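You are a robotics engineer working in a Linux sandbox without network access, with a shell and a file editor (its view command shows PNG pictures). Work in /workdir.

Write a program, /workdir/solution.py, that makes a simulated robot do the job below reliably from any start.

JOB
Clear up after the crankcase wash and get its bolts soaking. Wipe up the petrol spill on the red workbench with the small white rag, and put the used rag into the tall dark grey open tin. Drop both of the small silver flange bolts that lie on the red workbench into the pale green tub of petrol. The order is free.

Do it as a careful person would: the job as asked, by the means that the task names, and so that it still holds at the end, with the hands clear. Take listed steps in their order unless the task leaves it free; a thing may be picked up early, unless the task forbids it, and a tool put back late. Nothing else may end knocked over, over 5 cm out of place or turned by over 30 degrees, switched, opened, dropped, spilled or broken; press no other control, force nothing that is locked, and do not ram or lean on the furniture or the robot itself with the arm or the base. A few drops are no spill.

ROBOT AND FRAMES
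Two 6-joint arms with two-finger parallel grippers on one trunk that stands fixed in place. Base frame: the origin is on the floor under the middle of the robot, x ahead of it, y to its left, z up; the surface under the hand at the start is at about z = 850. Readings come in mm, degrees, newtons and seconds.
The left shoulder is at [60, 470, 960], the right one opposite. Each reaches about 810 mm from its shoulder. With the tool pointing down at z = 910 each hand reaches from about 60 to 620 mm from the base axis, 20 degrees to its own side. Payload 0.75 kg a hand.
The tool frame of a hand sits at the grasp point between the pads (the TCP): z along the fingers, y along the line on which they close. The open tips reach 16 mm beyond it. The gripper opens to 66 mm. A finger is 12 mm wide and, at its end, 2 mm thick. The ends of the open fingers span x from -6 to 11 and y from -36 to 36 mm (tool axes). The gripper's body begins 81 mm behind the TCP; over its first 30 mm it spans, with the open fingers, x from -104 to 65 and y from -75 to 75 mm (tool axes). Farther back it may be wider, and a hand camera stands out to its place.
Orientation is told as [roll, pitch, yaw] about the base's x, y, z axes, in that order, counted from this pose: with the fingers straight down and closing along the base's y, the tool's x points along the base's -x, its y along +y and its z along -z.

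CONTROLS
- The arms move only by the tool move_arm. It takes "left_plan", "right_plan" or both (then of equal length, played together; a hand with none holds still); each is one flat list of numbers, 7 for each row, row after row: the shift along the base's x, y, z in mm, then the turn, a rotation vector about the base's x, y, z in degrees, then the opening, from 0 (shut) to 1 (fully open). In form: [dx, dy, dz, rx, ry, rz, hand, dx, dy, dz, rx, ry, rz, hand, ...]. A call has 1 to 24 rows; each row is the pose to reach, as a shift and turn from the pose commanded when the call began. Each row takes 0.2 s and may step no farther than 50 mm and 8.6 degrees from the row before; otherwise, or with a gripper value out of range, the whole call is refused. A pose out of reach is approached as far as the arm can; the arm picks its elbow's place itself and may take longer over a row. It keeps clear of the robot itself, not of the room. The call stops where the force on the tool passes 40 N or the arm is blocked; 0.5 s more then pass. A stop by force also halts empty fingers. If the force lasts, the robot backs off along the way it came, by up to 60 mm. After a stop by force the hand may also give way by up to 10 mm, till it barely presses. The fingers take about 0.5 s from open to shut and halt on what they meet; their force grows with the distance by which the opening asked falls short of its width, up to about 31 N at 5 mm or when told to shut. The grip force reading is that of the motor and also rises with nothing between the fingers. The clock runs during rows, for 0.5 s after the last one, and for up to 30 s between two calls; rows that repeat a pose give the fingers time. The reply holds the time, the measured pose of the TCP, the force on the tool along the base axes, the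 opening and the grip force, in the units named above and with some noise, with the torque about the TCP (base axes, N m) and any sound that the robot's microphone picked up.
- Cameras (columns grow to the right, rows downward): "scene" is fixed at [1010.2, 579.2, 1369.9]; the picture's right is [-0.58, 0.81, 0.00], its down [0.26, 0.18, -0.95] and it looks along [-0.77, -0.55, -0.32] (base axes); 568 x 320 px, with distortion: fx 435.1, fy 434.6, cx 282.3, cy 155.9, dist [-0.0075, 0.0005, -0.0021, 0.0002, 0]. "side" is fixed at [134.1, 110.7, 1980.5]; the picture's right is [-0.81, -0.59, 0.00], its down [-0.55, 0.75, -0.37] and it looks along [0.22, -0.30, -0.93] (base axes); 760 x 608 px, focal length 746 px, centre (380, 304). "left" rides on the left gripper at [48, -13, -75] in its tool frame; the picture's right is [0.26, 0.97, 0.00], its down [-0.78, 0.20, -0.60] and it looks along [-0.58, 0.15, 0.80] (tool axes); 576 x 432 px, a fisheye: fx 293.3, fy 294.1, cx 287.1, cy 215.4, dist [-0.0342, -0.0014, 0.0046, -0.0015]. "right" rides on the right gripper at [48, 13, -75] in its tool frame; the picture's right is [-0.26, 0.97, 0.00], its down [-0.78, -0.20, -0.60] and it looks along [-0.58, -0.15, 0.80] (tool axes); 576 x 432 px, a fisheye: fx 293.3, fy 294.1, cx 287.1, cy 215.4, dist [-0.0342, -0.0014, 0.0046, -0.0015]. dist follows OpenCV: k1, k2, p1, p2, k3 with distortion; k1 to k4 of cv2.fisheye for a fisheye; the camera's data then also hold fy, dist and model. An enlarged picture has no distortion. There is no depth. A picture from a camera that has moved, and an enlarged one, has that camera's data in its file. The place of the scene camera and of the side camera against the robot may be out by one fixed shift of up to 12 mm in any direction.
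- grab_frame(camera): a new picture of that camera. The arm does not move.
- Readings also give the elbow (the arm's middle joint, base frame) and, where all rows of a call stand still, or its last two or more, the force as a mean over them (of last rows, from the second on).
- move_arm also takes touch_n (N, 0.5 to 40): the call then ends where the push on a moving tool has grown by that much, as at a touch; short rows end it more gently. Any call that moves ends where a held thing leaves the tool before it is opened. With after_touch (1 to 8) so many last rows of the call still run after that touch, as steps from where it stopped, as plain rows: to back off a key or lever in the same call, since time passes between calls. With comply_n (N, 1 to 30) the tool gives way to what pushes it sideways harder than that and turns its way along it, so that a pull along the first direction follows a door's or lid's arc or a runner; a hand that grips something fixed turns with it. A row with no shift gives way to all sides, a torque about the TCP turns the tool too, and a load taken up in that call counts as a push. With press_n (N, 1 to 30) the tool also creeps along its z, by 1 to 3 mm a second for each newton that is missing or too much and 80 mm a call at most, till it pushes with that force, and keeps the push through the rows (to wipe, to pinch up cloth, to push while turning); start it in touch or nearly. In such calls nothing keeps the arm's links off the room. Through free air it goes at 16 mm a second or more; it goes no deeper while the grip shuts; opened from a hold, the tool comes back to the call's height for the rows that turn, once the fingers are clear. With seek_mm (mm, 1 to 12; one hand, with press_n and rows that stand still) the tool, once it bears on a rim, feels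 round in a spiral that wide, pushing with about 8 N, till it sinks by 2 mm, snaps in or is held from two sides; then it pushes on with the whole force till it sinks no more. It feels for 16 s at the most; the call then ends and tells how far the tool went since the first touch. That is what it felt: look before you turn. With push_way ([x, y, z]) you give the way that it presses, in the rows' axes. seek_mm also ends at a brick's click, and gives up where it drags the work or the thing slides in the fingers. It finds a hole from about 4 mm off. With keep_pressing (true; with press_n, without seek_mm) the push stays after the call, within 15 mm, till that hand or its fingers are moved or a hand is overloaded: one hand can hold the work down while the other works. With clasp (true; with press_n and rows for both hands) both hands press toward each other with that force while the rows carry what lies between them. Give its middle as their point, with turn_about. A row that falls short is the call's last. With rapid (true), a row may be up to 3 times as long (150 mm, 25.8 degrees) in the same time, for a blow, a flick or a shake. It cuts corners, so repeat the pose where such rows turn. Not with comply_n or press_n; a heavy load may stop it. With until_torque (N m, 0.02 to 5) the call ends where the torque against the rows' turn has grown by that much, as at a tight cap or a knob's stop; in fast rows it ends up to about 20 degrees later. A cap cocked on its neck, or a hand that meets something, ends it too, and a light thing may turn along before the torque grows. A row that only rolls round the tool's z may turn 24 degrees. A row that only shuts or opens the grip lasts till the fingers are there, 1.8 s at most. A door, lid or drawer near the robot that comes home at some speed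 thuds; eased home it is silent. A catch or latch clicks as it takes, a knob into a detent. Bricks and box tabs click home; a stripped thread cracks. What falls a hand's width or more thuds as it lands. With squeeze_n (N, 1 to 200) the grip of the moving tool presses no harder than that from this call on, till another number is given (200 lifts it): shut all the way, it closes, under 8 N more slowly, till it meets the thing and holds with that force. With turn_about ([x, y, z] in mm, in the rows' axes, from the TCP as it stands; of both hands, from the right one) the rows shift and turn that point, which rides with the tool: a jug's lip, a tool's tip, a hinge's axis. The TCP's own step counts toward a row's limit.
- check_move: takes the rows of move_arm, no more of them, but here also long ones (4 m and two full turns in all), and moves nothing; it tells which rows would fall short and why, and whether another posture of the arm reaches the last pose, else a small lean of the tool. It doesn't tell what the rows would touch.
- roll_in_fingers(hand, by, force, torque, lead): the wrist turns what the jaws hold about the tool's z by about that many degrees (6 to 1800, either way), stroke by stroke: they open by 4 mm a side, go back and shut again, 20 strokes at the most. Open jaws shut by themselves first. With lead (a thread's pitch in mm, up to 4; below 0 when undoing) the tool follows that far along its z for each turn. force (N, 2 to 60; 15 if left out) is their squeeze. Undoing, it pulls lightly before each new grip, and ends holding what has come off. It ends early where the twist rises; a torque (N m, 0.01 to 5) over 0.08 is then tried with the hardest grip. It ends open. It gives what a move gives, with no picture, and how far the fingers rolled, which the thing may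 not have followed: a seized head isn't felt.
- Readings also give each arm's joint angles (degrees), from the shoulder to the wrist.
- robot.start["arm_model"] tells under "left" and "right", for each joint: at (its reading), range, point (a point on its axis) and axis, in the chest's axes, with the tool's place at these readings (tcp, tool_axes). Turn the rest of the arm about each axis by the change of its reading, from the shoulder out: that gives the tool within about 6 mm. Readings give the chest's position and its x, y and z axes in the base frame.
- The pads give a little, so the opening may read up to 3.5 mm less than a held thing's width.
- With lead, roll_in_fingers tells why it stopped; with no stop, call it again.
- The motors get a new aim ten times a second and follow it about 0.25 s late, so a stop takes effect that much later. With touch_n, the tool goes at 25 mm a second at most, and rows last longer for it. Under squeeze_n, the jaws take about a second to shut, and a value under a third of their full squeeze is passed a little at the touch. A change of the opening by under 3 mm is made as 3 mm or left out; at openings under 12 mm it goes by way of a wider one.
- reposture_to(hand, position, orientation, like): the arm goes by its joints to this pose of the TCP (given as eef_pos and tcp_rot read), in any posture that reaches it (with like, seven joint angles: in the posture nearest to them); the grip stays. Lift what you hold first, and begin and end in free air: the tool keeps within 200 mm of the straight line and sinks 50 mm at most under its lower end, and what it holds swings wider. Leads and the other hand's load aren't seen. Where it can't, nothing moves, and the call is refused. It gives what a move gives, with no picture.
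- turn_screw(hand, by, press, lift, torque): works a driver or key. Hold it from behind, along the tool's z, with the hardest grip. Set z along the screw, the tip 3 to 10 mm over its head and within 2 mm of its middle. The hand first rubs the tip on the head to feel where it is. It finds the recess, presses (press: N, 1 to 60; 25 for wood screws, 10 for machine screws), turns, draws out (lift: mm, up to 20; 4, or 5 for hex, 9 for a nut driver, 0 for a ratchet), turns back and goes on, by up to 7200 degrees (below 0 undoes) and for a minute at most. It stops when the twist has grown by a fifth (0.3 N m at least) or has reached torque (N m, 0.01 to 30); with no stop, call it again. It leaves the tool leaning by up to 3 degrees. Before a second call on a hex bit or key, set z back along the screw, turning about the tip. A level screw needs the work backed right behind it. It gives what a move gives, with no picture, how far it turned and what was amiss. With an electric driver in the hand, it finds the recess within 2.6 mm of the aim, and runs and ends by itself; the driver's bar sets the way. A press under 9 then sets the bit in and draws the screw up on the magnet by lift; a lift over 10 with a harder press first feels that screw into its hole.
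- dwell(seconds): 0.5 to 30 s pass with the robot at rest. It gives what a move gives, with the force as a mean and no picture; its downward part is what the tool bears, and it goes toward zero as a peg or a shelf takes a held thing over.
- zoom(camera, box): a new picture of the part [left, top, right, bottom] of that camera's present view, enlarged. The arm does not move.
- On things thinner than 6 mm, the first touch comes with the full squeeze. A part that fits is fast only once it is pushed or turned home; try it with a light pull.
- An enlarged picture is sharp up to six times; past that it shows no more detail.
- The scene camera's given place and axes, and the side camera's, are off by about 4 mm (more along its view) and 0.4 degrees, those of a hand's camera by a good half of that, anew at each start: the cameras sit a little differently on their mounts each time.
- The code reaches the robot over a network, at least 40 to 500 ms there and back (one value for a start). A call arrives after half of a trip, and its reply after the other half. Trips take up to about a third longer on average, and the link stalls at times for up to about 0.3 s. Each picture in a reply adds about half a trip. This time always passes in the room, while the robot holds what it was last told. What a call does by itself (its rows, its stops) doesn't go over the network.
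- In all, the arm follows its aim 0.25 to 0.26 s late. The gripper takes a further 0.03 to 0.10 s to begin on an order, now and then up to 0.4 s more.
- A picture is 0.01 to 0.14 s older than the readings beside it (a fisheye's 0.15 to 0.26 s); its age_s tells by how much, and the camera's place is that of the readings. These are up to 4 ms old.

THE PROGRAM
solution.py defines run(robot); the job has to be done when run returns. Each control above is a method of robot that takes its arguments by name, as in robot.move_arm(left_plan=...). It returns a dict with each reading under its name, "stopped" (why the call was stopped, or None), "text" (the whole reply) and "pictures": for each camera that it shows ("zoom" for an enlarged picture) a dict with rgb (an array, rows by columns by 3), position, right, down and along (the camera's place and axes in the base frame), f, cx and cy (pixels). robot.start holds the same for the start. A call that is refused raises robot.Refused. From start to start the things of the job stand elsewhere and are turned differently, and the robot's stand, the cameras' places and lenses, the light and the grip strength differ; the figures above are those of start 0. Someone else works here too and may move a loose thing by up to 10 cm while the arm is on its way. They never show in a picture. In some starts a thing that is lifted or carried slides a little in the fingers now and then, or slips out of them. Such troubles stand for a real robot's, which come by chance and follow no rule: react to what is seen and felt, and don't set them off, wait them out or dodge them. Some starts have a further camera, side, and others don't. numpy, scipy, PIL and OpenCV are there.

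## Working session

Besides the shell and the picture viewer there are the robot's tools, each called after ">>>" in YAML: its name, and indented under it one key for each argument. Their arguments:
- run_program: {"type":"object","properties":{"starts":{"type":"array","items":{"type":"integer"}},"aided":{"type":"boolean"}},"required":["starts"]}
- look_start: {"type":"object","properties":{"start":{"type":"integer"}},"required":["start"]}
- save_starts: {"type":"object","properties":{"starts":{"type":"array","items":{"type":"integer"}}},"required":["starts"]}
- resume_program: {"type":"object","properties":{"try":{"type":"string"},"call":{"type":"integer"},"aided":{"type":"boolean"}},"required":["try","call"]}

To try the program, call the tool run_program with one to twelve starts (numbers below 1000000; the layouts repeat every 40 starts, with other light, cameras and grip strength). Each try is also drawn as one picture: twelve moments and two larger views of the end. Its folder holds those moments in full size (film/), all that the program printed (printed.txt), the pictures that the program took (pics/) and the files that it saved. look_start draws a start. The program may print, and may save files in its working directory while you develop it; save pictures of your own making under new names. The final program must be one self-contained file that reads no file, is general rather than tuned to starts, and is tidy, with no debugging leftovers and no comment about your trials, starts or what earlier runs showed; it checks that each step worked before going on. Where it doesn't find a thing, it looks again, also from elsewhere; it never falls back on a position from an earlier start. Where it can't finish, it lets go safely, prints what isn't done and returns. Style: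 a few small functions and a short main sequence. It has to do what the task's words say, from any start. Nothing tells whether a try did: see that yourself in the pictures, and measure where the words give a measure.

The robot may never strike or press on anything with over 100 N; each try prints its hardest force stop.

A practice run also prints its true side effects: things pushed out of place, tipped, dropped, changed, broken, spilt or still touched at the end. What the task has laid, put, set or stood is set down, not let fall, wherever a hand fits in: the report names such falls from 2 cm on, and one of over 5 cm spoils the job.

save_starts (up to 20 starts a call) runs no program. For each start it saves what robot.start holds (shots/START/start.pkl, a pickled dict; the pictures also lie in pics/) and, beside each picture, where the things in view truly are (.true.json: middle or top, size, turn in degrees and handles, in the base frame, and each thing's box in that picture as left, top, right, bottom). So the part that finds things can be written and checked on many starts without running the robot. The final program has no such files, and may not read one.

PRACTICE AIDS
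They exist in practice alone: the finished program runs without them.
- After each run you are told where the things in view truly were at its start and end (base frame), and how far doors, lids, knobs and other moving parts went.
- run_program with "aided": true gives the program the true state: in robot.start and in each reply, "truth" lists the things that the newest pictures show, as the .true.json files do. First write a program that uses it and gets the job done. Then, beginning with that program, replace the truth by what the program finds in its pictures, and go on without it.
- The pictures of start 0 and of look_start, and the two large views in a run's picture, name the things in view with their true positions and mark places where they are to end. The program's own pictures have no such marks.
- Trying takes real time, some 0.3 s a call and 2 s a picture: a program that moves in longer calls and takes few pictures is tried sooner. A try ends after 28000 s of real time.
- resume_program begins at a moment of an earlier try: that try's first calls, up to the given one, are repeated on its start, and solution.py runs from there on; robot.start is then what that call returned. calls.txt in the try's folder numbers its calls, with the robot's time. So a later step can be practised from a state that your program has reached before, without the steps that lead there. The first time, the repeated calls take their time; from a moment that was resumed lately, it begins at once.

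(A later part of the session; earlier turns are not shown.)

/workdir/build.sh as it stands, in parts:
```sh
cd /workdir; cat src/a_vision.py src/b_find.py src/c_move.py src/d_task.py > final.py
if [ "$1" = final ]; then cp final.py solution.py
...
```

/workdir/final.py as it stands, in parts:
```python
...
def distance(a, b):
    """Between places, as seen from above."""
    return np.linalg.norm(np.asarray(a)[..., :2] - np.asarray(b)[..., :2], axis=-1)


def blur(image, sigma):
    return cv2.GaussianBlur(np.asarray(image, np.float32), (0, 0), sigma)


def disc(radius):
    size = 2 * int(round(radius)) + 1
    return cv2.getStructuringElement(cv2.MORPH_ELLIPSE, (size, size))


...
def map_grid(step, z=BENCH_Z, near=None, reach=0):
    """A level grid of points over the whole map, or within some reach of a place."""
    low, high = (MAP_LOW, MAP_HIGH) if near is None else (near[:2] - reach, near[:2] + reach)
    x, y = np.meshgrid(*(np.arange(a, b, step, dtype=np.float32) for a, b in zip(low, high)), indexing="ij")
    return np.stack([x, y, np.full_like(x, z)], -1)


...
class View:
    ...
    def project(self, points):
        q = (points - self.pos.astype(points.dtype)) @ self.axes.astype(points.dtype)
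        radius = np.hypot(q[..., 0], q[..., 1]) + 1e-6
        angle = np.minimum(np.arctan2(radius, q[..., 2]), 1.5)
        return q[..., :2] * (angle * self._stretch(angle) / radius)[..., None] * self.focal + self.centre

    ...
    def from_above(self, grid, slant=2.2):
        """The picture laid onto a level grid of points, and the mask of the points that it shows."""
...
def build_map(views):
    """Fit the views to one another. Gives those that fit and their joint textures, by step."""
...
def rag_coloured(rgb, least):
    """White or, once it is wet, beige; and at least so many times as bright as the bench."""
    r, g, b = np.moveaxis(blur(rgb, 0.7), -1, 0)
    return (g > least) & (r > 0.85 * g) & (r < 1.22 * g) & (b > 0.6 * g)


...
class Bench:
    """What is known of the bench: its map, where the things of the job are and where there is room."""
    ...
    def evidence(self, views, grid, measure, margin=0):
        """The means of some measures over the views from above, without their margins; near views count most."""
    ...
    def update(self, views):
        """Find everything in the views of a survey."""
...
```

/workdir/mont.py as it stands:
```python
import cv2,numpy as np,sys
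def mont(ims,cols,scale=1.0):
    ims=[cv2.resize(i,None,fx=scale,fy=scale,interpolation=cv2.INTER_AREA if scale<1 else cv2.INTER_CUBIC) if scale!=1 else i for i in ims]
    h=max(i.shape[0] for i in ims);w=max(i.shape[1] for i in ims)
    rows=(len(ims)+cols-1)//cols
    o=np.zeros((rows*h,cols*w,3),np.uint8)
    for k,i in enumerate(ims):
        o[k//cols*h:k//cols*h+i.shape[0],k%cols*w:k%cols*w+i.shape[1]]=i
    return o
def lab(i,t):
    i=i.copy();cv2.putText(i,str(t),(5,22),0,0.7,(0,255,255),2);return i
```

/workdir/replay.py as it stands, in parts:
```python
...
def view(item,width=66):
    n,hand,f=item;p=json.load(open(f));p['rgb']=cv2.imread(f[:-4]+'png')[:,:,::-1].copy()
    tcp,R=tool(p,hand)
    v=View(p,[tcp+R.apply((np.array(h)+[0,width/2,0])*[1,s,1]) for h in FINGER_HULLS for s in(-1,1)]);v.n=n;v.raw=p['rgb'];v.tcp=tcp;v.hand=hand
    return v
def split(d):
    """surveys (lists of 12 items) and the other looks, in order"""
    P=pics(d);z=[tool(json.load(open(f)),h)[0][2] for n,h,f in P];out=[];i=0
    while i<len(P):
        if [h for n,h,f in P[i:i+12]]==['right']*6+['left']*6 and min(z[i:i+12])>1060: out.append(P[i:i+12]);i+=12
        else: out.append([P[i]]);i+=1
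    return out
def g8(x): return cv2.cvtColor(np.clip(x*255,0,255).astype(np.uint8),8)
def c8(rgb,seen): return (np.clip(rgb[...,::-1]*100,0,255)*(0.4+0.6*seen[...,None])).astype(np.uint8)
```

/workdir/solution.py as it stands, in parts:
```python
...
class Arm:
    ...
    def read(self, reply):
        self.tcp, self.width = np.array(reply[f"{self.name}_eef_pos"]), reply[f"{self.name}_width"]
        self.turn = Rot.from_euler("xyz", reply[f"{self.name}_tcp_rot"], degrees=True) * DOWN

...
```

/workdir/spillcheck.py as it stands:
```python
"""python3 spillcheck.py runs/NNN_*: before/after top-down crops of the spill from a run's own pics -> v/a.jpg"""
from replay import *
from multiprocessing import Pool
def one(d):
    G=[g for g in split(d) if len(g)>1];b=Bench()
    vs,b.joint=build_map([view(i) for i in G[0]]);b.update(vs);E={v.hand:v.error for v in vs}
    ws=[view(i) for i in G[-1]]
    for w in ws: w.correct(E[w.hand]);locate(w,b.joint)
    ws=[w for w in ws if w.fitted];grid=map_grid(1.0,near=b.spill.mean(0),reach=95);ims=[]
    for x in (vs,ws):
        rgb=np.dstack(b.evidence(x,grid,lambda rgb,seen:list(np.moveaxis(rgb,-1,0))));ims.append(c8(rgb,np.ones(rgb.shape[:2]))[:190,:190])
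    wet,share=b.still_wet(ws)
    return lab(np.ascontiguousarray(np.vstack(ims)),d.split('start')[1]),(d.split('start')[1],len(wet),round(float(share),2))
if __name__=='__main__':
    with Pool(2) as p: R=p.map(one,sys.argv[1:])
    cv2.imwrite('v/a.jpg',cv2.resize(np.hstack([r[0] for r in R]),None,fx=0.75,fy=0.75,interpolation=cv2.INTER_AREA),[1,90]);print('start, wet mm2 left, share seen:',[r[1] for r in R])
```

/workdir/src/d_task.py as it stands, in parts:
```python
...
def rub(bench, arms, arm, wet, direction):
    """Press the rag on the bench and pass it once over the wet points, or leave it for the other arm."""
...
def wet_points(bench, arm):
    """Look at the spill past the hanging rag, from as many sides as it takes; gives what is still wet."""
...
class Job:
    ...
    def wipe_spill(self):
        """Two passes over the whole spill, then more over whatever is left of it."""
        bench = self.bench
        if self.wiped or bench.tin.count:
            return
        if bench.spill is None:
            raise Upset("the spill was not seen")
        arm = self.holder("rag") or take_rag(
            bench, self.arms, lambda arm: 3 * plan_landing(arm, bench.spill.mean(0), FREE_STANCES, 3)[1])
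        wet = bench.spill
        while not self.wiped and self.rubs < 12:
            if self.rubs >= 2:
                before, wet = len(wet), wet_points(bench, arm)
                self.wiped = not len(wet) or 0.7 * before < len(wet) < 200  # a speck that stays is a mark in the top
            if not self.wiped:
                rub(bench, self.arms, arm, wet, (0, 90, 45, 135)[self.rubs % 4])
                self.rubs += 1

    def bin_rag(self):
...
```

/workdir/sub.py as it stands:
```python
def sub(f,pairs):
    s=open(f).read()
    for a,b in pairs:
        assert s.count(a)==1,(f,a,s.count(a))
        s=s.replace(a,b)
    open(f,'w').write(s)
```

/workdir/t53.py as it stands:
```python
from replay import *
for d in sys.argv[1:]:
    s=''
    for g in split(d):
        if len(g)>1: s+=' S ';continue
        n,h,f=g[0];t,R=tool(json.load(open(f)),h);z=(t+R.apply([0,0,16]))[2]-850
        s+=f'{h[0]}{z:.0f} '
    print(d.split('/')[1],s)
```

```bash
cd /workdir && cp -r src src_v19 && python3 - <<'EOF'
from sub import sub
sub('src/d_task.py',[
('''"""Two passes over the whole spill, then more over whatever is left of it."""''',
 '''"""Wipe what is wet till it looks dry, then once more all over, for drops that are too small to see."""'''),
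('''        wet = bench.spill
        while not self.wiped and self.rubs < 12:
            if self.rubs >= 2:
                before, wet = len(wet), wet_points(bench, arm)
                self.wiped = not len(wet) or 0.7 * before < len(wet) < 200  # a speck that stays is a mark in the top
            if not self.wiped:
                rub(bench, self.arms, arm, wet, (0, 90, 45, 135)[self.rubs % 4])
                self.rubs += 1
''',
'''        wet, soiled, dry_looks = bench.spill, bench.spill, 0
        while not self.wiped and self.rubs < 16:
            rub(bench, self.arms, arm, wet, (0, 90, 45, 135)[self.rubs % 4])
            self.rubs += 1
            before, wet = len(wet), wet_points(bench, arm)
            soiled = np.vstack([soiled, wet])
            if not len(wet) or 0.7 * before < len(wet) < 200:  # a speck that stays is a mark in the top
                wet, dry_looks = soiled, dry_looks + 1
            self.wiped = dry_looks == 2
''')])
EOF
bash build.sh final && cp solution.py solution_038.py && awk 'length>120' solution.py | wc -l && python3 -c "import ast;ast.parse(open('solution.py').read())" && diff solution_037.py solution_038.py
```

```text
0
945c945
<         """Two passes over the whole spill, then more over whatever is left of it."""
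---
>         """Wipe what is wet till it looks dry, then once more all over, for drops that are too small to see."""
953,960c953,961
<         wet = bench.spill
<         while not self.wiped and self.rubs < 12:
<             if self.rubs >= 2:
<                 before, wet = len(wet), wet_points(bench, arm)
<                 self.wiped = not len(wet) or 0.7 * before < len(wet) < 200  # a speck that stays is a mark in the top
<             if not self.wiped:
<                 rub(bench, self.arms, arm, wet, (0, 90, 45, 135)[self.rubs % 4])
<                 self.rubs += 1
---
>         wet, soiled, dry_looks = bench.spill, bench.spill, 0
>         while not self.wiped and self.rubs < 16:
>             rub(bench, self.arms, arm, wet, (0, 90, 45, 135)[self.rubs % 4])
>             self.rubs += 1
>             before, wet = len(wet), wet_points(bench, arm)
>             soiled = np.vstack([soiled, wet])
>             if not len(wet) or 0.7 * before < len(wet) < 200:  # a speck that stays is a mark in the top
>                 wet, dry_looks = soiled, dry_looks + 1
>             self.wiped = dry_looks == 2
```

>>> run_program:
  starts: [724001,735002,746003,757004,768005,779006,781008,792009,803012,814013,825014,836039]

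```text
start 724001: the program ran to its end; ended at 386 s after 222 calls; force stops 0; side effects: none; picture: runs/038_start724001/film.png
truly, at the start (base frame, mm): white rag middle [640.0, -169.0, 850.0], its own corners [[701.0, -213.0, 851.0], [677.0, -132.0, 850.0], [598.0, -135.0, 850.0], [579.0, -191.0, 850.0]], 100% lying open; waste petrol tin middle [418.0, -453.0, 925.0], turned -172.0 degrees; short flange bolt middle [275.0, -12.0, 857.0], turned 127.0 degrees; pale green tub middle [425.0, 51.0, 893.0], turned 155.0 degrees; medium flange bolt middle [267.0, -67.0, 856.0], turned -150.0 degrees; lid middle [570.0, 420.0, 1065.0], turned 90.0 degrees; motor oil bottle middle [570.0, 420.0, 961.0], turned 90.0 degrees; air valve middle [512.0, -551.0, 976.0], turned to 0.0 degrees (shut 0.0, open 90.0); measuring jug middle [580.0, 260.0, 922.0], turned -70.0 degrees
truly, at the end (base frame, mm): white rag middle [401.0, -445.0, 860.0], its own corners [[407.0, -475.0, 854.0], [428.0, -430.0, 854.0], [380.0, -418.0, 854.0], [363.0, -448.0, 858.0]], 42% lying open; waste petrol tin middle [418.0, -453.0, 925.0], turned -172.0 degrees; short flange bolt middle [419.0, 55.0, 857.0], turned -43.0 degrees; pale green tub middle [425.0, 51.0, 893.0], turned 155.0 degrees; medium flange bolt middle [432.0, 35.0, 858.0], turned -130.0 degrees; lid middle [570.0, 420.0, 1065.0], turned 90.0 degrees; air valve middle [512.0, -551.0, 976.0], turned to 0.0 degrees (shut 0.0, open 90.0); motor oil bottle middle [570.0, 420.0, 961.0], turned 90.0 degrees; measuring jug middle [580.0, 260.0, 922.0], turned -70.0 degrees
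truly, parts that move: air valve turns from 0 (shut) to 90 (open) degrees: 0 at the start, 0 to 0 on the way, 0 at the end; degreaser spray trigger turns from 0 (shut) to 20 (open) degrees: -0 at the start, -0 to -0 on the way, -0 at the end
All done.

start 735002: the program ran to its end; ended at 466 s after 251 calls; force stops 0; side effects: none; picture: runs/038_start735002/film.png
truly, at the start (base frame, mm): white rag middle [640.0, -119.0, 850.0], its own corners [[701.0, -162.0, 851.0], [677.0, -82.0, 850.0], [598.0, -85.0, 850.0], [580.0, -140.0, 850.0]], 100% lying open; waste petrol tin middle [465.0, -339.0, 925.0], turned -97.0 degrees; short flange bolt middle [300.0, -67.0, 857.0], turned 162.0 degrees; pale green tub middle [351.0, 136.0, 893.0], turned 111.0 degrees; medium flange bolt middle [350.0, -121.0, 856.0], turned 79.0 degrees; lid middle [570.0, 470.0, 1065.0], turned 90.0 degrees; motor oil bottle middle [570.0, 470.0, 961.0], turned 90.0 degrees; measuring jug middle [580.0, 310.0, 922.0], turned -70.0 degrees; air valve middle [512.0, -501.0, 976.0], turned to 0.0 degrees (shut 0.0, open 90.0); degreaser spray trigger middle [570.0, 124.0, 1075.0], turned to -0.0 degrees (shut 0.0, open 20.0)
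truly, at the end (base frame, mm): white rag middle [451.0, -346.0, 861.0], its own corners [[461.0, -358.0, 854.0], [472.0, -316.0, 856.0], [432.0, -346.0, 854.0], [409.0, -346.0, 859.0]], 43% lying open; waste petrol tin middle [465.0, -339.0, 925.0], turned -97.0 degrees; short flange bolt middle [366.0, 126.0, 858.0], turned -43.0 degrees; pale green tub middle [351.0, 136.0, 893.0], turned 111.0 degrees; medium flange bolt middle [342.0, 128.0, 858.0], turned -105.0 degrees; lid middle [570.0, 470.0, 1065.0], turned 90.0 degrees; air valve middle [512.0, -501.0, 976.0], turned to 0.0 degrees (shut 0.0, open 90.0); motor oil bottle middle [570.0, 470.0, 961.0], turned 90.0 degrees; measuring jug middle [580.0, 310.0, 922.0], turned -70.0 degrees; degreaser spray trigger middle [570.0, 124.0, 1075.0], turned to -0.0 degrees (shut 0.0, open 20.0)
truly, parts that move: air valve turns from 0 (shut) to 90 (open) degrees: 0 at the start, 0 to 0 on the way, 0 at the end; degreaser spray trigger turns from 0 (shut) to 20 (open) degrees: -0 at the start, -0 to -0 on the way, -0 at the end
All done.

start 746003: the program ran to its end; ended at 483 s after 216 calls; force stops 0; side effects: none; picture: runs/038_start746003/film.png
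truly, at the start (base frame, mm): white rag middle [640.0, 181.0, 850.0], its own corners [[701.0, 137.0, 851.0], [677.0, 218.0, 850.0], [598.0, 215.0, 850.0], [579.0, 159.0, 850.0]], 100% lying open; waste petrol tin middle [414.0, -110.0, 925.0], turned 135.0 degrees; short flange bolt middle [405.0, 274.0, 857.0], turned 121.0 degrees; pale green tub middle [412.0, 372.0, 893.0], turned -125.0 degrees; medium flange bolt middle [376.0, 82.0, 856.0], turned 71.0 degrees; degreaser spray trigger middle [570.0, 423.0, 1075.0], turned to -0.0 degrees (shut 0.0, open 20.0); air valve middle [512.0, -201.0, 976.0], turned to 0.0 degrees (shut 0.0, open 90.0); chrome collar middle [560.0, 320.0, 860.0], turned 90.0 degrees; degreaser spray middle [570.0, 460.0, 985.0], turned 90.0 degrees
truly, at the end (base frame, mm): white rag middle [412.0, -101.0, 859.0], its own corners [[424.0, -146.0, 854.0], [427.0, -97.0, 854.0], [400.0, -56.0, 856.0], [385.0, -92.0, 854.0]], 43% lying open; waste petrol tin middle [414.0, -110.0, 925.0], turned 135.0 degrees; short flange bolt middle [391.0, 374.0, 857.0], turned 118.0 degrees; pale green tub middle [411.0, 372.0, 893.0], turned -125.0 degrees; medium flange bolt middle [410.0, 379.0, 860.0], turned 163.0 degrees; degreaser spray trigger middle [570.0, 423.0, 1075.0], turned to -0.0 degrees (shut 0.0, open 20.0); degreaser spray middle [570.0, 460.0, 985.0], turned 90.0 degrees; measuring jug middle [580.0, 610.0, 922.0], turned -70.0 degrees; air valve middle [512.0, -201.0, 976.0], turned to 0.0 degrees (shut 0.0, open 90.0); chrome collar middle [560.0, 320.0, 860.0], turned 90.0 degrees
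truly, parts that move: degreaser spray trigger turns from 0 (shut) to 20 (open) degrees: -0 at the start, -0 to -0 on the way, -0 at the end; air valve turns from 0 (shut) to 90 (open) degrees: 0 at the start, 0 to 0 on the way, 0 at the end
All done.

start 757004: the program ran to its end; ended at 379 s after 204 calls; force stops 0; side effects: none; picture: runs/038_start757004/film.png
truly, at the start (base frame, mm): white rag middle [640.0, 181.0, 850.0], its own corners [[701.0, 137.0, 851.0], [677.0, 218.0, 850.0], [598.0, 215.0, 850.0], [579.0, 159.0, 850.0]], 100% lying open; waste petrol tin middle [368.0, -9.0, 925.0], turned -68.0 degrees; short flange bolt middle [475.0, 271.0, 857.0], turned -10.0 degrees; pale green tub middle [416.0, 452.0, 893.0], turned 94.0 degrees; medium flange bolt middle [280.0, 110.0, 856.0], turned -128.0 degrees; degreaser spray trigger middle [570.0, 423.0, 1075.0], turned to -0.0 degrees (shut 0.0, open 20.0); degreaser spray middle [570.0, 460.0, 985.0], turned 90.0 degrees; air valve middle [512.0, -201.0, 976.0], turned to 0.0 degrees (shut 0.0, open 90.0); chrome collar middle [560.0, 320.0, 860.0], turned 90.0 degrees
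truly, at the end (base frame, mm): white rag middle [366.0, 3.0, 860.0], its own corners [[372.0, -25.0, 854.0], [388.0, 0.0, 855.0], [376.0, 45.0, 855.0], [335.0, 24.0, 854.0]], 43% lying open; waste petrol tin middle [368.0, -9.0, 925.0], turned -68.0 degrees; short flange bolt middle [428.0, 426.0, 858.0], turned 2.0 degrees; pale green tub middle [416.0, 452.0, 893.0], turned 94.0 degrees; medium flange bolt middle [425.0, 474.0, 860.0], turned -13.0 degrees; degreaser spray trigger middle [570.0, 423.0, 1075.0], turned to -0.0 degrees (shut 0.0, open 20.0); degreaser spray middle [570.0, 460.0, 985.0], turned 90.0 degrees; air valve middle [512.0, -201.0, 976.0], turned to 0.0 degrees (shut 0.0, open 90.0); measuring jug middle [580.0, 610.0, 922.0], turned -70.0 degrees; chrome collar middle [560.0, 320.0, 860.0], turned 90.0 degrees
truly, parts that move: degreaser spray trigger turns from 0 (shut) to 20 (open) degrees: -0 at the start, -0 to -0 on the way, -0 at the end; air valve turns from 0 (shut) to 90 (open) degrees: 0 at the start, 0 to 0 on the way, 0 at the end
All done.

start 768005: the program ran to its end; ended at 392 s after 201 calls; force stops 0; side effects: none; picture: runs/038_start768005/film.png
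truly, at the start (base frame, mm): white rag middle [640.0, 181.0, 850.0], its own corners [[701.0, 137.0, 851.0], [677.0, 218.0, 850.0], [598.0, 215.0, 850.0], [579.0, 159.0, 850.0]], 100% lying open; waste petrol tin middle [338.0, -29.0, 925.0], turned 159.0 degrees; short flange bolt middle [468.0, 247.0, 857.0], turned -14.0 degrees; pale green tub middle [398.0, 404.0, 893.0], turned 80.0 degrees; medium flange bolt middle [298.0, 206.0, 856.0], turned -175.0 degrees; degreaser spray trigger middle [570.0, 423.0, 1075.0], turned to -0.0 degrees (shut 0.0, open 20.0); air valve middle [512.0, -201.0, 976.0], turned to 0.0 degrees (shut 0.0, open 90.0); degreaser spray middle [570.0, 460.0, 985.0], turned 90.0 degrees; chrome collar middle [560.0, 320.0, 860.0], turned 90.0 degrees
truly, at the end (base frame, mm): white rag middle [332.0, -19.0, 860.0], its own corners [[362.0, -66.0, 854.0], [328.0, -20.0, 854.0], [337.0, 21.0, 858.0], [311.0, 3.0, 855.0]], 38% lying open; waste petrol tin middle [338.0, -29.0, 925.0], turned 158.0 degrees; short flange bolt middle [417.0, 415.0, 857.0], turned -16.0 degrees; pale green tub middle [398.0, 404.0, 893.0], turned 80.0 degrees; medium flange bolt middle [381.0, 409.0, 860.0], turned 171.0 degrees; degreaser spray trigger middle [570.0, 423.0, 1075.0], turned to -0.0 degrees (shut 0.0, open 20.0); degreaser spray middle [570.0, 460.0, 985.0], turned 90.0 degrees; air valve middle [512.0, -201.0, 976.0], turned to 0.0 degrees (shut 0.0, open 90.0); measuring jug middle [580.0, 610.0, 922.0], turned -70.0 degrees; chrome collar middle [560.0, 320.0, 860.0], turned 90.0 degrees
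truly, parts that move: degreaser spray trigger turns from 0 (shut) to 20 (open) degrees: -0 at the start, -0 to -0 on the way, -0 at the end; air valve turns from 0 (shut) to 90 (open) degrees: 0 at the start, 0 to 0 on the way, 0 at the end
All done.

start 779006: the program ran to its end; ended at 326 s after 192 calls; force stops 0; side effects: none; picture: runs/038_start779006/film.png
truly, at the start (base frame, mm): white rag middle [640.0, 181.0, 850.0], its own corners [[701.0, 137.0, 851.0], [677.0, 218.0, 850.0], [598.0, 215.0, 850.0], [579.0, 159.0, 850.0]], 100% lying open; waste petrol tin middle [412.0, -11.0, 925.0], turned 36.0 degrees; short flange bolt middle [257.0, 271.0, 857.0], turned 20.0 degrees; pale green tub middle [400.0, 390.0, 893.0], turned -105.0 degrees; medium flange bolt middle [305.0, 117.0, 856.0], turned -90.0 degrees; degreaser spray trigger middle [570.0, 423.0, 1075.0], turned to -0.0 degrees (shut 0.0, open 20.0); air valve middle [512.0, -201.0, 976.0], turned to 0.0 degrees (shut 0.0, open 90.0); degreaser spray middle [570.0, 460.0, 985.0], turned 90.0 degrees; chrome collar middle [560.0, 320.0, 860.0], turned 90.0 degrees
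truly, at the end (base frame, mm): white rag middle [408.0, -14.0, 859.0], its own corners [[435.0, -65.0, 867.0], [435.0, -16.0, 858.0], [388.0, 34.0, 854.0], [377.0, 1.0, 854.0]], 50% lying open; waste petrol tin middle [412.0, -11.0, 925.0], turned 36.0 degrees; short flange bolt middle [401.0, 391.0, 860.0], turned -4.0 degrees; pale green tub middle [400.0, 390.0, 893.0], turned -105.0 degrees; medium flange bolt middle [394.0, 365.0, 860.0], turned -4.0 degrees; degreaser spray trigger middle [570.0, 423.0, 1075.0], turned to -0.0 degrees (shut 0.0, open 20.0); degreaser spray middle [570.0, 460.0, 985.0], turned 90.0 degrees; air valve middle [512.0, -201.0, 976.0], turned to 0.0 degrees (shut 0.0, open 90.0); measuring jug middle [580.0, 610.0, 922.0], turned -70.0 degrees; chrome collar middle [560.0, 320.0, 860.0], turned 90.0 degrees
truly, parts that move: degreaser spray trigger turns from 0 (shut) to 20 (open) degrees: -0 at the start, -0 to -0 on the way, -0 at the end; air valve turns from 0 (shut) to 90 (open) degrees: 0 at the start, 0 to 0 on the way, 0 at the end
All done.

start 781008: the program ran to its end; ended at 414 s after 241 calls; force stops 0; side effects: none; picture: runs/038_start781008/film.png
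truly, at the start (base frame, mm): white rag middle [640.0, 181.0, 850.0], its own corners [[701.0, 137.0, 851.0], [677.0, 218.0, 850.0], [598.0, 215.0, 850.0], [579.0, 159.0, 850.0]], 100% lying open; waste petrol tin middle [422.0, -91.0, 925.0], turned 37.0 degrees; short flange bolt middle [316.0, 388.0, 857.0], turned -10.0 degrees; pale green tub middle [445.0, 286.0, 893.0], turned -119.0 degrees; medium flange bolt middle [270.0, 93.0, 856.0], turned -45.0 degrees; degreaser spray trigger middle [570.0, 423.0, 1075.0], turned to -0.0 degrees (shut 0.0, open 20.0); air valve middle [512.0, -201.0, 976.0], turned to 0.0 degrees (shut 0.0, open 90.0); degreaser spray middle [570.0, 460.0, 985.0], turned 90.0 degrees; chrome collar middle [560.0, 320.0, 860.0], turned 90.0 degrees
truly, at the end (base frame, mm): white rag middle [426.0, -95.0, 859.0], its own corners [[444.0, -142.0, 854.0], [436.0, -90.0, 854.0], [434.0, -62.0, 854.0], [392.0, -76.0, 854.0]], 47% lying open; waste petrol tin middle [422.0, -91.0, 925.0], turned 37.0 degrees; short flange bolt middle [466.0, 287.0, 858.0], turned -40.0 degrees; pale green tub middle [445.0, 286.0, 893.0], turned -119.0 degrees; medium flange bolt middle [432.0, 273.0, 860.0], turned 7.0 degrees; degreaser spray trigger middle [570.0, 423.0, 1075.0], turned to -0.0 degrees (shut 0.0, open 20.0); degreaser spray middle [570.0, 460.0, 985.0], turned 90.0 degrees; air valve middle [512.0, -201.0, 976.0], turned to 0.0 degrees (shut 0.0, open 90.0); measuring jug middle [580.0, 610.0, 922.0], turned -70.0 degrees; chrome collar middle [560.0, 320.0, 860.0], turned 90.0 degrees
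truly, parts that move: degreaser spray trigger turns from 0 (shut) to 20 (open) degrees: -0 at the start, -0 to -0 on the way, -0 at the end; air valve turns from 0 (shut) to 90 (open) degrees: 0 at the start, 0 to 0 on the way, 0 at the end
All done.

start 792009: the program ran to its end; ended at 369 s after 217 calls; force stops 0; side effects: none; picture: runs/038_start792009/film.png
truly, at the start (base frame, mm): white rag middle [640.0, -119.0, 850.0], its own corners [[701.0, -163.0, 851.0], [677.0, -82.0, 850.0], [598.0, -85.0, 850.0], [579.0, -141.0, 850.0]], 100% lying open; waste petrol tin middle [422.0, -401.0, 925.0], turned 107.0 degrees; short flange bolt middle [354.0, 31.0, 857.0], turned -126.0 degrees; pale green tub middle [396.0, 140.0, 893.0], turned -164.0 degrees; medium flange bolt middle [302.0, -13.0, 856.0], turned -108.0 degrees; lid middle [570.0, 470.0, 1065.0], turned 90.0 degrees; motor oil bottle middle [570.0, 470.0, 961.0], turned 90.0 degrees; measuring jug middle [580.0, 310.0, 922.0], turned -70.0 degrees; air valve middle [512.0, -501.0, 976.0], turned to 0.0 degrees (shut 0.0, open 90.0)
truly, at the end (base frame, mm): white rag middle [404.0, -395.0, 861.0], its own corners [[392.0, -396.0, 854.0], [439.0, -390.0, 857.0], [382.0, -380.0, 854.0], [368.0, -382.0, 866.0]], 39% lying open; waste petrol tin middle [422.0, -401.0, 925.0], turned 107.0 degrees; short flange bolt middle [393.0, 130.0, 858.0], turned -28.0 degrees; pale green tub middle [396.0, 140.0, 893.0], turned -164.0 degrees; medium flange bolt middle [406.0, 120.0, 858.0], turned 18.0 degrees; air valve middle [512.0, -501.0, 976.0], turned to 0.0 degrees (shut 0.0, open 90.0); lid middle [570.0, 470.0, 1065.0], turned 90.0 degrees; motor oil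 bottle middle [570.0, 470.0, 961.0], turned 90.0 degrees; measuring jug middle [580.0, 310.0, 922.0], turned -70.0 degrees; degreaser spray trigger middle [570.0, 123.0, 1075.0], turned to -0.0 degrees (shut 0.0, open 20.0)
truly, parts that move: air valve turns from 0 (shut) to 90 (open) degrees: 0 at the start, 0 to 0 on the way, 0 at the end; degreaser spray trigger turns from 0 (shut) to 20 (open) degrees: -0 at the start, -0 to -0 on the way, -0 at the end
All done.

start 803012: the program ran to its end; ended at 509 s after 254 calls; force stops 0; side effects: none; picture: runs/038_start803012/film.png
truly, at the start (base frame, mm): white rag middle [640.0, 181.0, 850.0], its own corners [[701.0, 137.0, 851.0], [677.0, 218.0, 850.0], [598.0, 215.0, 850.0], [579.0, 159.0, 850.0]], 100% lying open; waste petrol tin middle [338.0, -17.0, 925.0], turned -148.0 degrees; short flange bolt middle [362.0, 215.0, 857.0], turned 90.0 degrees; pale green tub middle [352.0, 427.0, 893.0], turned -172.0 degrees; medium flange bolt middle [333.0, 121.0, 856.0], turned 156.0 degrees; degreaser spray trigger middle [570.0, 423.0, 1075.0], turned to -0.0 degrees (shut 0.0, open 20.0); air valve middle [512.0, -201.0, 976.0], turned to 0.0 degrees (shut 0.0, open 90.0); degreaser spray middle [570.0, 460.0, 985.0], turned 90.0 degrees; chrome collar middle [560.0, 320.0, 860.0], turned 90.0 degrees
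truly, at the end (base frame, mm): white rag middle [329.0, -7.0, 860.0], its own corners [[336.0, -66.0, 854.0], [351.0, -7.0, 854.0], [308.0, 30.0, 857.0], [322.0, 26.0, 854.0]], 45% lying open; waste petrol tin middle [338.0, -17.0, 925.0], turned -148.0 degrees; short flange bolt middle [339.0, 418.0, 857.0], turned 145.0 degrees; pale green tub middle [352.0, 427.0, 893.0], turned -172.0 degrees; medium flange bolt middle [349.0, 448.0, 860.0], turned -153.0 degrees; degreaser spray trigger middle [570.0, 423.0, 1075.0], turned to -0.0 degrees (shut 0.0, open 20.0); degreaser spray middle [570.0, 460.0, 985.0], turned 90.0 degrees; measuring jug middle [580.0, 610.0, 922.0], turned -70.0 degrees; air valve middle [512.0, -201.0, 976.0], turned to 0.0 degrees (shut 0.0, open 90.0); chrome collar middle [560.0, 320.0, 860.0], turned 90.0 degrees; motor oil bottle middle [570.0, 770.0, 961.0], turned 90.0 degrees
truly, parts that move: degreaser spray trigger turns from 0 (shut) to 20 (open) degrees: -0 at the start, -0 to -0 on the way, -0 at the end; air valve turns from 0 (shut) to 90 (open) degrees: 0 at the start, 0 to 0 on the way, 0 at the end
Looking again: the rag was not seen.
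All done.

start 814013: the program ran to its end; ended at 460 s after 222 calls; force stops 0; side effects: none; picture: runs/038_start814013/film.png
truly, at the start (base frame, mm): white rag middle [640.0, -119.0, 850.0], its own corners [[701.0, -163.0, 851.0], [677.0, -82.0, 850.0], [598.0, -85.0, 850.0], [579.0, -141.0, 850.0]], 100% lying open; waste petrol tin middle [420.0, -396.0, 925.0], turned 94.0 degrees; short flange bolt middle [272.0, -41.0, 857.0], turned -115.0 degrees; pale green tub middle [344.0, 70.0, 893.0], turned 143.0 degrees; medium flange bolt middle [310.0, -188.0, 856.0], turned 141.0 degrees; lid middle [570.0, 470.0, 1065.0], turned 90.0 degrees; motor oil bottle middle [570.0, 470.0, 961.0], turned 90.0 degrees; measuring jug middle [580.0, 310.0, 922.0], turned -70.0 degrees; air valve middle [512.0, -501.0, 976.0], turned to 0.0 degrees (shut 0.0, open 90.0)
truly, at the end (base frame, mm): white rag middle [408.0, -387.0, 861.0], its own corners [[423.0, -412.0, 855.0], [443.0, -384.0, 856.0], [405.0, -347.0, 856.0], [369.0, -372.0, 854.0]], 52% lying open; waste petrol tin middle [420.0, -396.0, 925.0], turned 94.0 degrees; short flange bolt middle [351.0, 64.0, 860.0], turned -62.0 degrees; pale green tub middle [344.0, 70.0, 893.0], turned 143.0 degrees; medium flange bolt middle [326.0, 72.0, 874.0], turned 132.0 degrees; air valve middle [512.0, -501.0, 976.0], turned to 0.0 degrees (shut 0.0, open 90.0); lid middle [570.0, 470.0, 1065.0], turned 90.0 degrees; motor oil bottle middle [570.0, 470.0, 961.0], turned 90.0 degrees; measuring jug middle [580.0, 310.0, 922.0], turned -70.0 degrees
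truly, parts that move: air valve turns from 0 (shut) to 90 (open) degrees: 0 at the start, 0 to 0 on the way, 0 at the end; degreaser spray trigger turns from 0 (shut) to 20 (open) degrees: -0 at the start, -0 to -0 on the way, -0 at the end
All done.

start 825014: the program ran to its end; ended at 384 s after 204 calls; force stops 0; side effects: none; picture: runs/038_start825014/film.png
truly, at the start (base frame, mm): white rag middle [640.0, 181.0, 850.0], its own corners [[701.0, 137.0, 851.0], [677.0, 218.0, 850.0], [598.0, 215.0, 850.0], [579.0, 159.0, 850.0]], 100% lying open; waste petrol tin middle [463.0, -5.0, 925.0], turned 100.0 degrees; short flange bolt middle [482.0, 231.0, 857.0], turned -54.0 degrees; pale green tub middle [369.0, 328.0, 893.0], turned -51.0 degrees; medium flange bolt middle [263.0, 169.0, 856.0], turned 29.0 degrees; degreaser spray trigger middle [570.0, 423.0, 1075.0], turned to -0.0 degrees (shut 0.0, open 20.0); air valve middle [512.0, -201.0, 976.0], turned to 0.0 degrees (shut 0.0, open 90.0); degreaser spray middle [570.0, 460.0, 985.0], turned 90.0 degrees; chrome collar middle [560.0, 320.0, 860.0], turned 90.0 degrees
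truly, at the end (base frame, mm): white rag middle [455.0, -4.0, 861.0], its own corners [[471.0, -40.0, 854.0], [474.0, -4.0, 854.0], [442.0, 38.0, 858.0], [429.0, 16.0, 855.0]], 35% lying open; waste petrol tin middle [463.0, -5.0, 925.0], turned 100.0 degrees; short flange bolt middle [367.0, 311.0, 857.0], turned -12.0 degrees; pale green tub middle [369.0, 328.0, 893.0], turned -52.0 degrees; medium flange bolt middle [386.0, 319.0, 860.0], turned -13.0 degrees; degreaser spray trigger middle [570.0, 423.0, 1075.0], turned to -0.0 degrees (shut 0.0, open 20.0); degreaser spray middle [570.0, 460.0, 985.0], turned 90.0 degrees; air valve middle [512.0, -201.0, 976.0], turned to 0.0 degrees (shut 0.0, open 90.0); measuring jug middle [580.0, 610.0, 922.0], turned -70.0 degrees; chrome collar middle [560.0, 320.0, 860.0], turned 90.0 degrees
truly, parts that move: degreaser spray trigger turns from 0 (shut) to 20 (open) degrees: -0 at the start, -0 to -0 on the way, -0 at the end; air valve turns from 0 (shut) to 90 (open) degrees: 0 at the start, 0 to 0 on the way, 0 at the end
All done.

start 836039: the program ran to its end; ended at 414 s after 213 calls; force stops 0; side effects: none; picture: runs/038_start836039/film.png
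truly, at the start (base frame, mm): white rag middle [640.0, -169.0, 850.0], its own corners [[701.0, -213.0, 851.0], [677.0, -132.0, 850.0], [598.0, -135.0, 850.0], [579.0, -191.0, 850.0]], 100% lying open; waste petrol tin middle [480.0, -395.0, 925.0], turned 1.0 degrees; short flange bolt middle [335.0, -176.0, 857.0], turned 22.0 degrees; pale green tub middle [404.0, 19.0, 893.0], turned 137.0 degrees; medium flange bolt middle [295.0, -98.0, 856.0], turned -60.0 degrees; lid middle [570.0, 420.0, 1065.0], turned 90.0 degrees; motor oil bottle middle [570.0, 420.0, 961.0], turned 90.0 degrees; air valve middle [512.0, -551.0, 976.0], turned to 0.0 degrees (shut 0.0, open 90.0); measuring jug middle [580.0, 260.0, 922.0], turned -70.0 degrees
truly, at the end (base frame, mm): white rag middle [456.0, -391.0, 860.0], its own corners [[455.0, -404.0, 854.0], [473.0, -380.0, 856.0], [444.0, -364.0, 855.0], [432.0, -368.0, 872.0]], 48% lying open; waste petrol tin middle [480.0, -395.0, 925.0], turned 1.0 degrees; short flange bolt middle [429.0, 10.0, 860.0], turned -114.0 degrees; pale green tub middle [404.0, 19.0, 893.0], turned 137.0 degrees; medium flange bolt middle [382.0, 28.0, 858.0], turned 58.0 degrees; lid middle [570.0, 420.0, 1065.0], turned 90.0 degrees; air valve middle [512.0, -551.0, 976.0], turned to 0.0 degrees (shut 0.0, open 90.0); motor oil bottle middle [570.0, 420.0, 961.0], turned 90.0 degrees; measuring jug middle [580.0, 260.0, 922.0], turned -70.0 degrees
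truly, parts that move: air valve turns from 0 (shut) to 90 (open) degrees: 0 at the start, 0 to 0 on the way, 0 at the end; degreaser spray trigger turns from 0 (shut) to 20 (open) degrees: -0 at the start, -0 to -0 on the way, -0 at the end
All done.
```

```bash
cd /workdir && cmp solution.py solution_038.py && python3 spillcheck.py runs/038_* && python3 t53.py runs/038_*
```

```text
start, wet mm2 left, share seen: [('724001', 0, 1.0), ('735002', 0, 1.0), ('746003', 0, 1.0), ('757004', 0, 1.0), ('768005', 0, 1.0), ('779006', 0, 1.0), ('781008', 0, 1.0), ('792009', 0, 1.0), ('803012', 0, 1.0), ('814013', 0, 1.0), ('825014', 0, 1.0), ('836039', 0, 1.0)]
038_start724001  S r87 r36 r133 l86 l38 l112 r97 r50 r82 r127 r73 r131 r81 r128 r83 r126 r239  S 
038_start735002  S l77 l43 l119 l62 l39 l139 r98 r46 r76 r125 r75 r124 r73 r124 r73 r126 r73 r129 r86 r124 r236  S 
038_start746003  S l83 l42 l131 l86 l35 l133 l106 l52 l83 l129 l79 l130 l68 l132 l72 l131 l251  S 
038_start757004  S l89 l41 l141 l86 l35 l137 l107 l45 l77 l126 l74 l127 l71 l125 l224  S 
038_start768005  S l84 l35 l135 l86 l36 l134 l106 l52 l73 l124 l75 l126 l78 l126 l241  S 
038_start779006  S l84 l38 l133 l84 l36 l136 l106 l48 l78 l120 l69 l124 l236  S 
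038_start781008  S l85 l38 l133 l85 l37 l134 l105 l38 l68 l128 l71 l124 l72 l125 l76 l125 l89 l125 l71 l131 l248  S 
038_start792009  S l82 l44 l134 l65 l38 l123 r96 r44 r79 r129 r74 r125 r77 r125 r74 r127 r242  S 
038_start803012  S l83 l40 l140 l87 l45 l141  S l103 l57 l87 l128 l77 l128 l78 l128 l241  S 
038_start814013  S l77 l36 l129 r85 r37 r134 r70 r51 r79 r126 r70 r123 r68 r123 r69 r124 r237  S 
038_start825014  S l85 l37 l135 l85 l32 l134 l106 l48 l80 l120 l75 l128 l73 l127 l246  S 
038_start836039  S r78 r44 r128 r77 r47 r112 r78 r62 r74 r128 r77 r131 r87 r123 r233  S 
```

View /workdir/v/a.jpg

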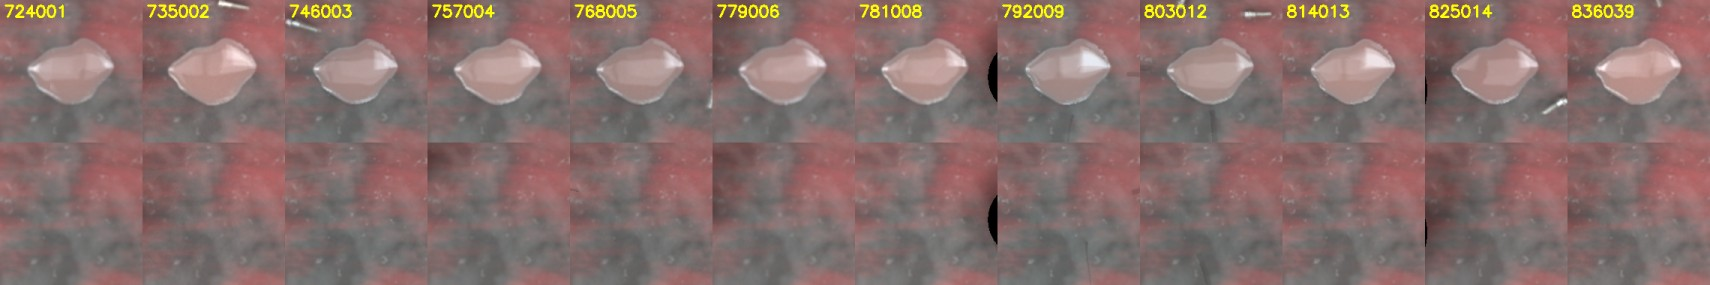

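```bash
cd /workdir; cat > t54.py <<'EOF'
from replay import *
d=sys.argv[1];G=[g for g in split(d) if len(g)>1];b=Bench()
vs,b.joint=build_map([view(i) for i in G[0]]);b.update(vs)
print(len(vs),'rag',None if b.rag is None else len(b.rag)*4)
grid=map_grid(2.0,near=np.array([640.,181.]),reach=120)
pale,smooth,r,g,bl=b.evidence(vs,grid,lambda rgb,seen:[rag_coloured(rgb,1.75),cv2.morphologyEx(np.log(blur(rgb[...,1],0.7)),cv2.MORPH_GRADIENT,disc(1))<0.15,*np.moveaxis(rgb,-1,0)],margin=5)
ims=[c8(np.dstack([r,g,bl])*0.7,np.ones(r.shape)),g8(pale),g8(smooth),g8(np.float32((pale>.75)&(smooth>.75)))]
for v in vs:
    rgb,seen=v.from_above(grid)
    if seen[50:70,50:70].mean()>0.3:
        ims.append(lab(c8(rgb*0.7,seen),v.n));print(v.n,np.median(rgb[50:70,50:70],(0,1)).round(2))
cv2.imwrite('v/b.jpg',mont(ims,6,2),[1,90])
EOF
python3 t54.py runs/038_start803012
```

```text
12 rag 6240
10 [2.47 2.5  2.51]
18 [2.54 2.55 2.56]
23 [3.04 3.08 3.1 ]
28 [2.66 2.67 2.68]
40 [2.42 2.46 2.5 ]
44 [2.62 2.69 2.73]
46 [2.23 2.26 2.3 ]
55 [2.5  2.59 2.61]
```

View /workdir/v/b.jpg

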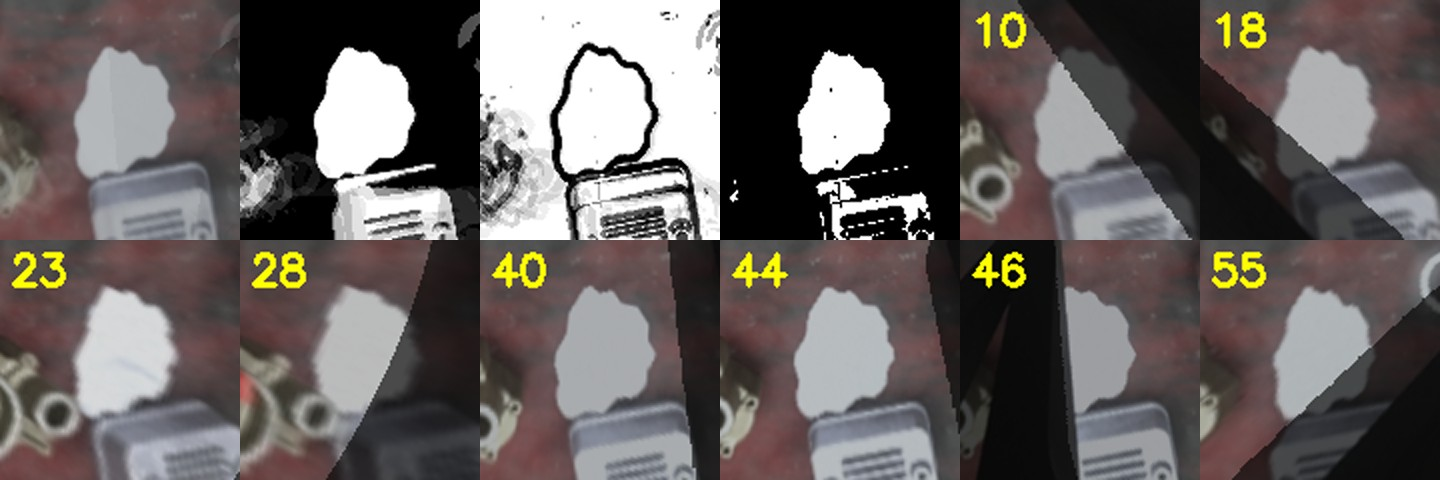

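```bash
cd /workdir && cat > t55.py <<'EOF'
from replay import *
d=sys.argv[1];c=np.array([float(sys.argv[2]),float(sys.argv[3])]);G=[g for g in split(d) if len(g)>1];ims=[]
for it in G[-1]:
    v=view(it)
    if distance(v.pos,c)<170:
        u=v.project(np.array([[*c,900.]]))[0].astype(int);p=cv2.copyMakeBorder(v.raw[...,::-1].copy(),90,90,90,90,0)
        ims.append(lab(cv2.resize(p[u[1]:u[1]+180,u[0]:u[0]+180],None,fx=2.4,fy=2.4,interpolation=cv2.INTER_CUBIC),v.n))
cv2.imwrite('v/b.jpg',mont(ims,4),[1,90])
EOF
python3 t55.py runs/038_start814013 344 70
```

```text
(no output)
```

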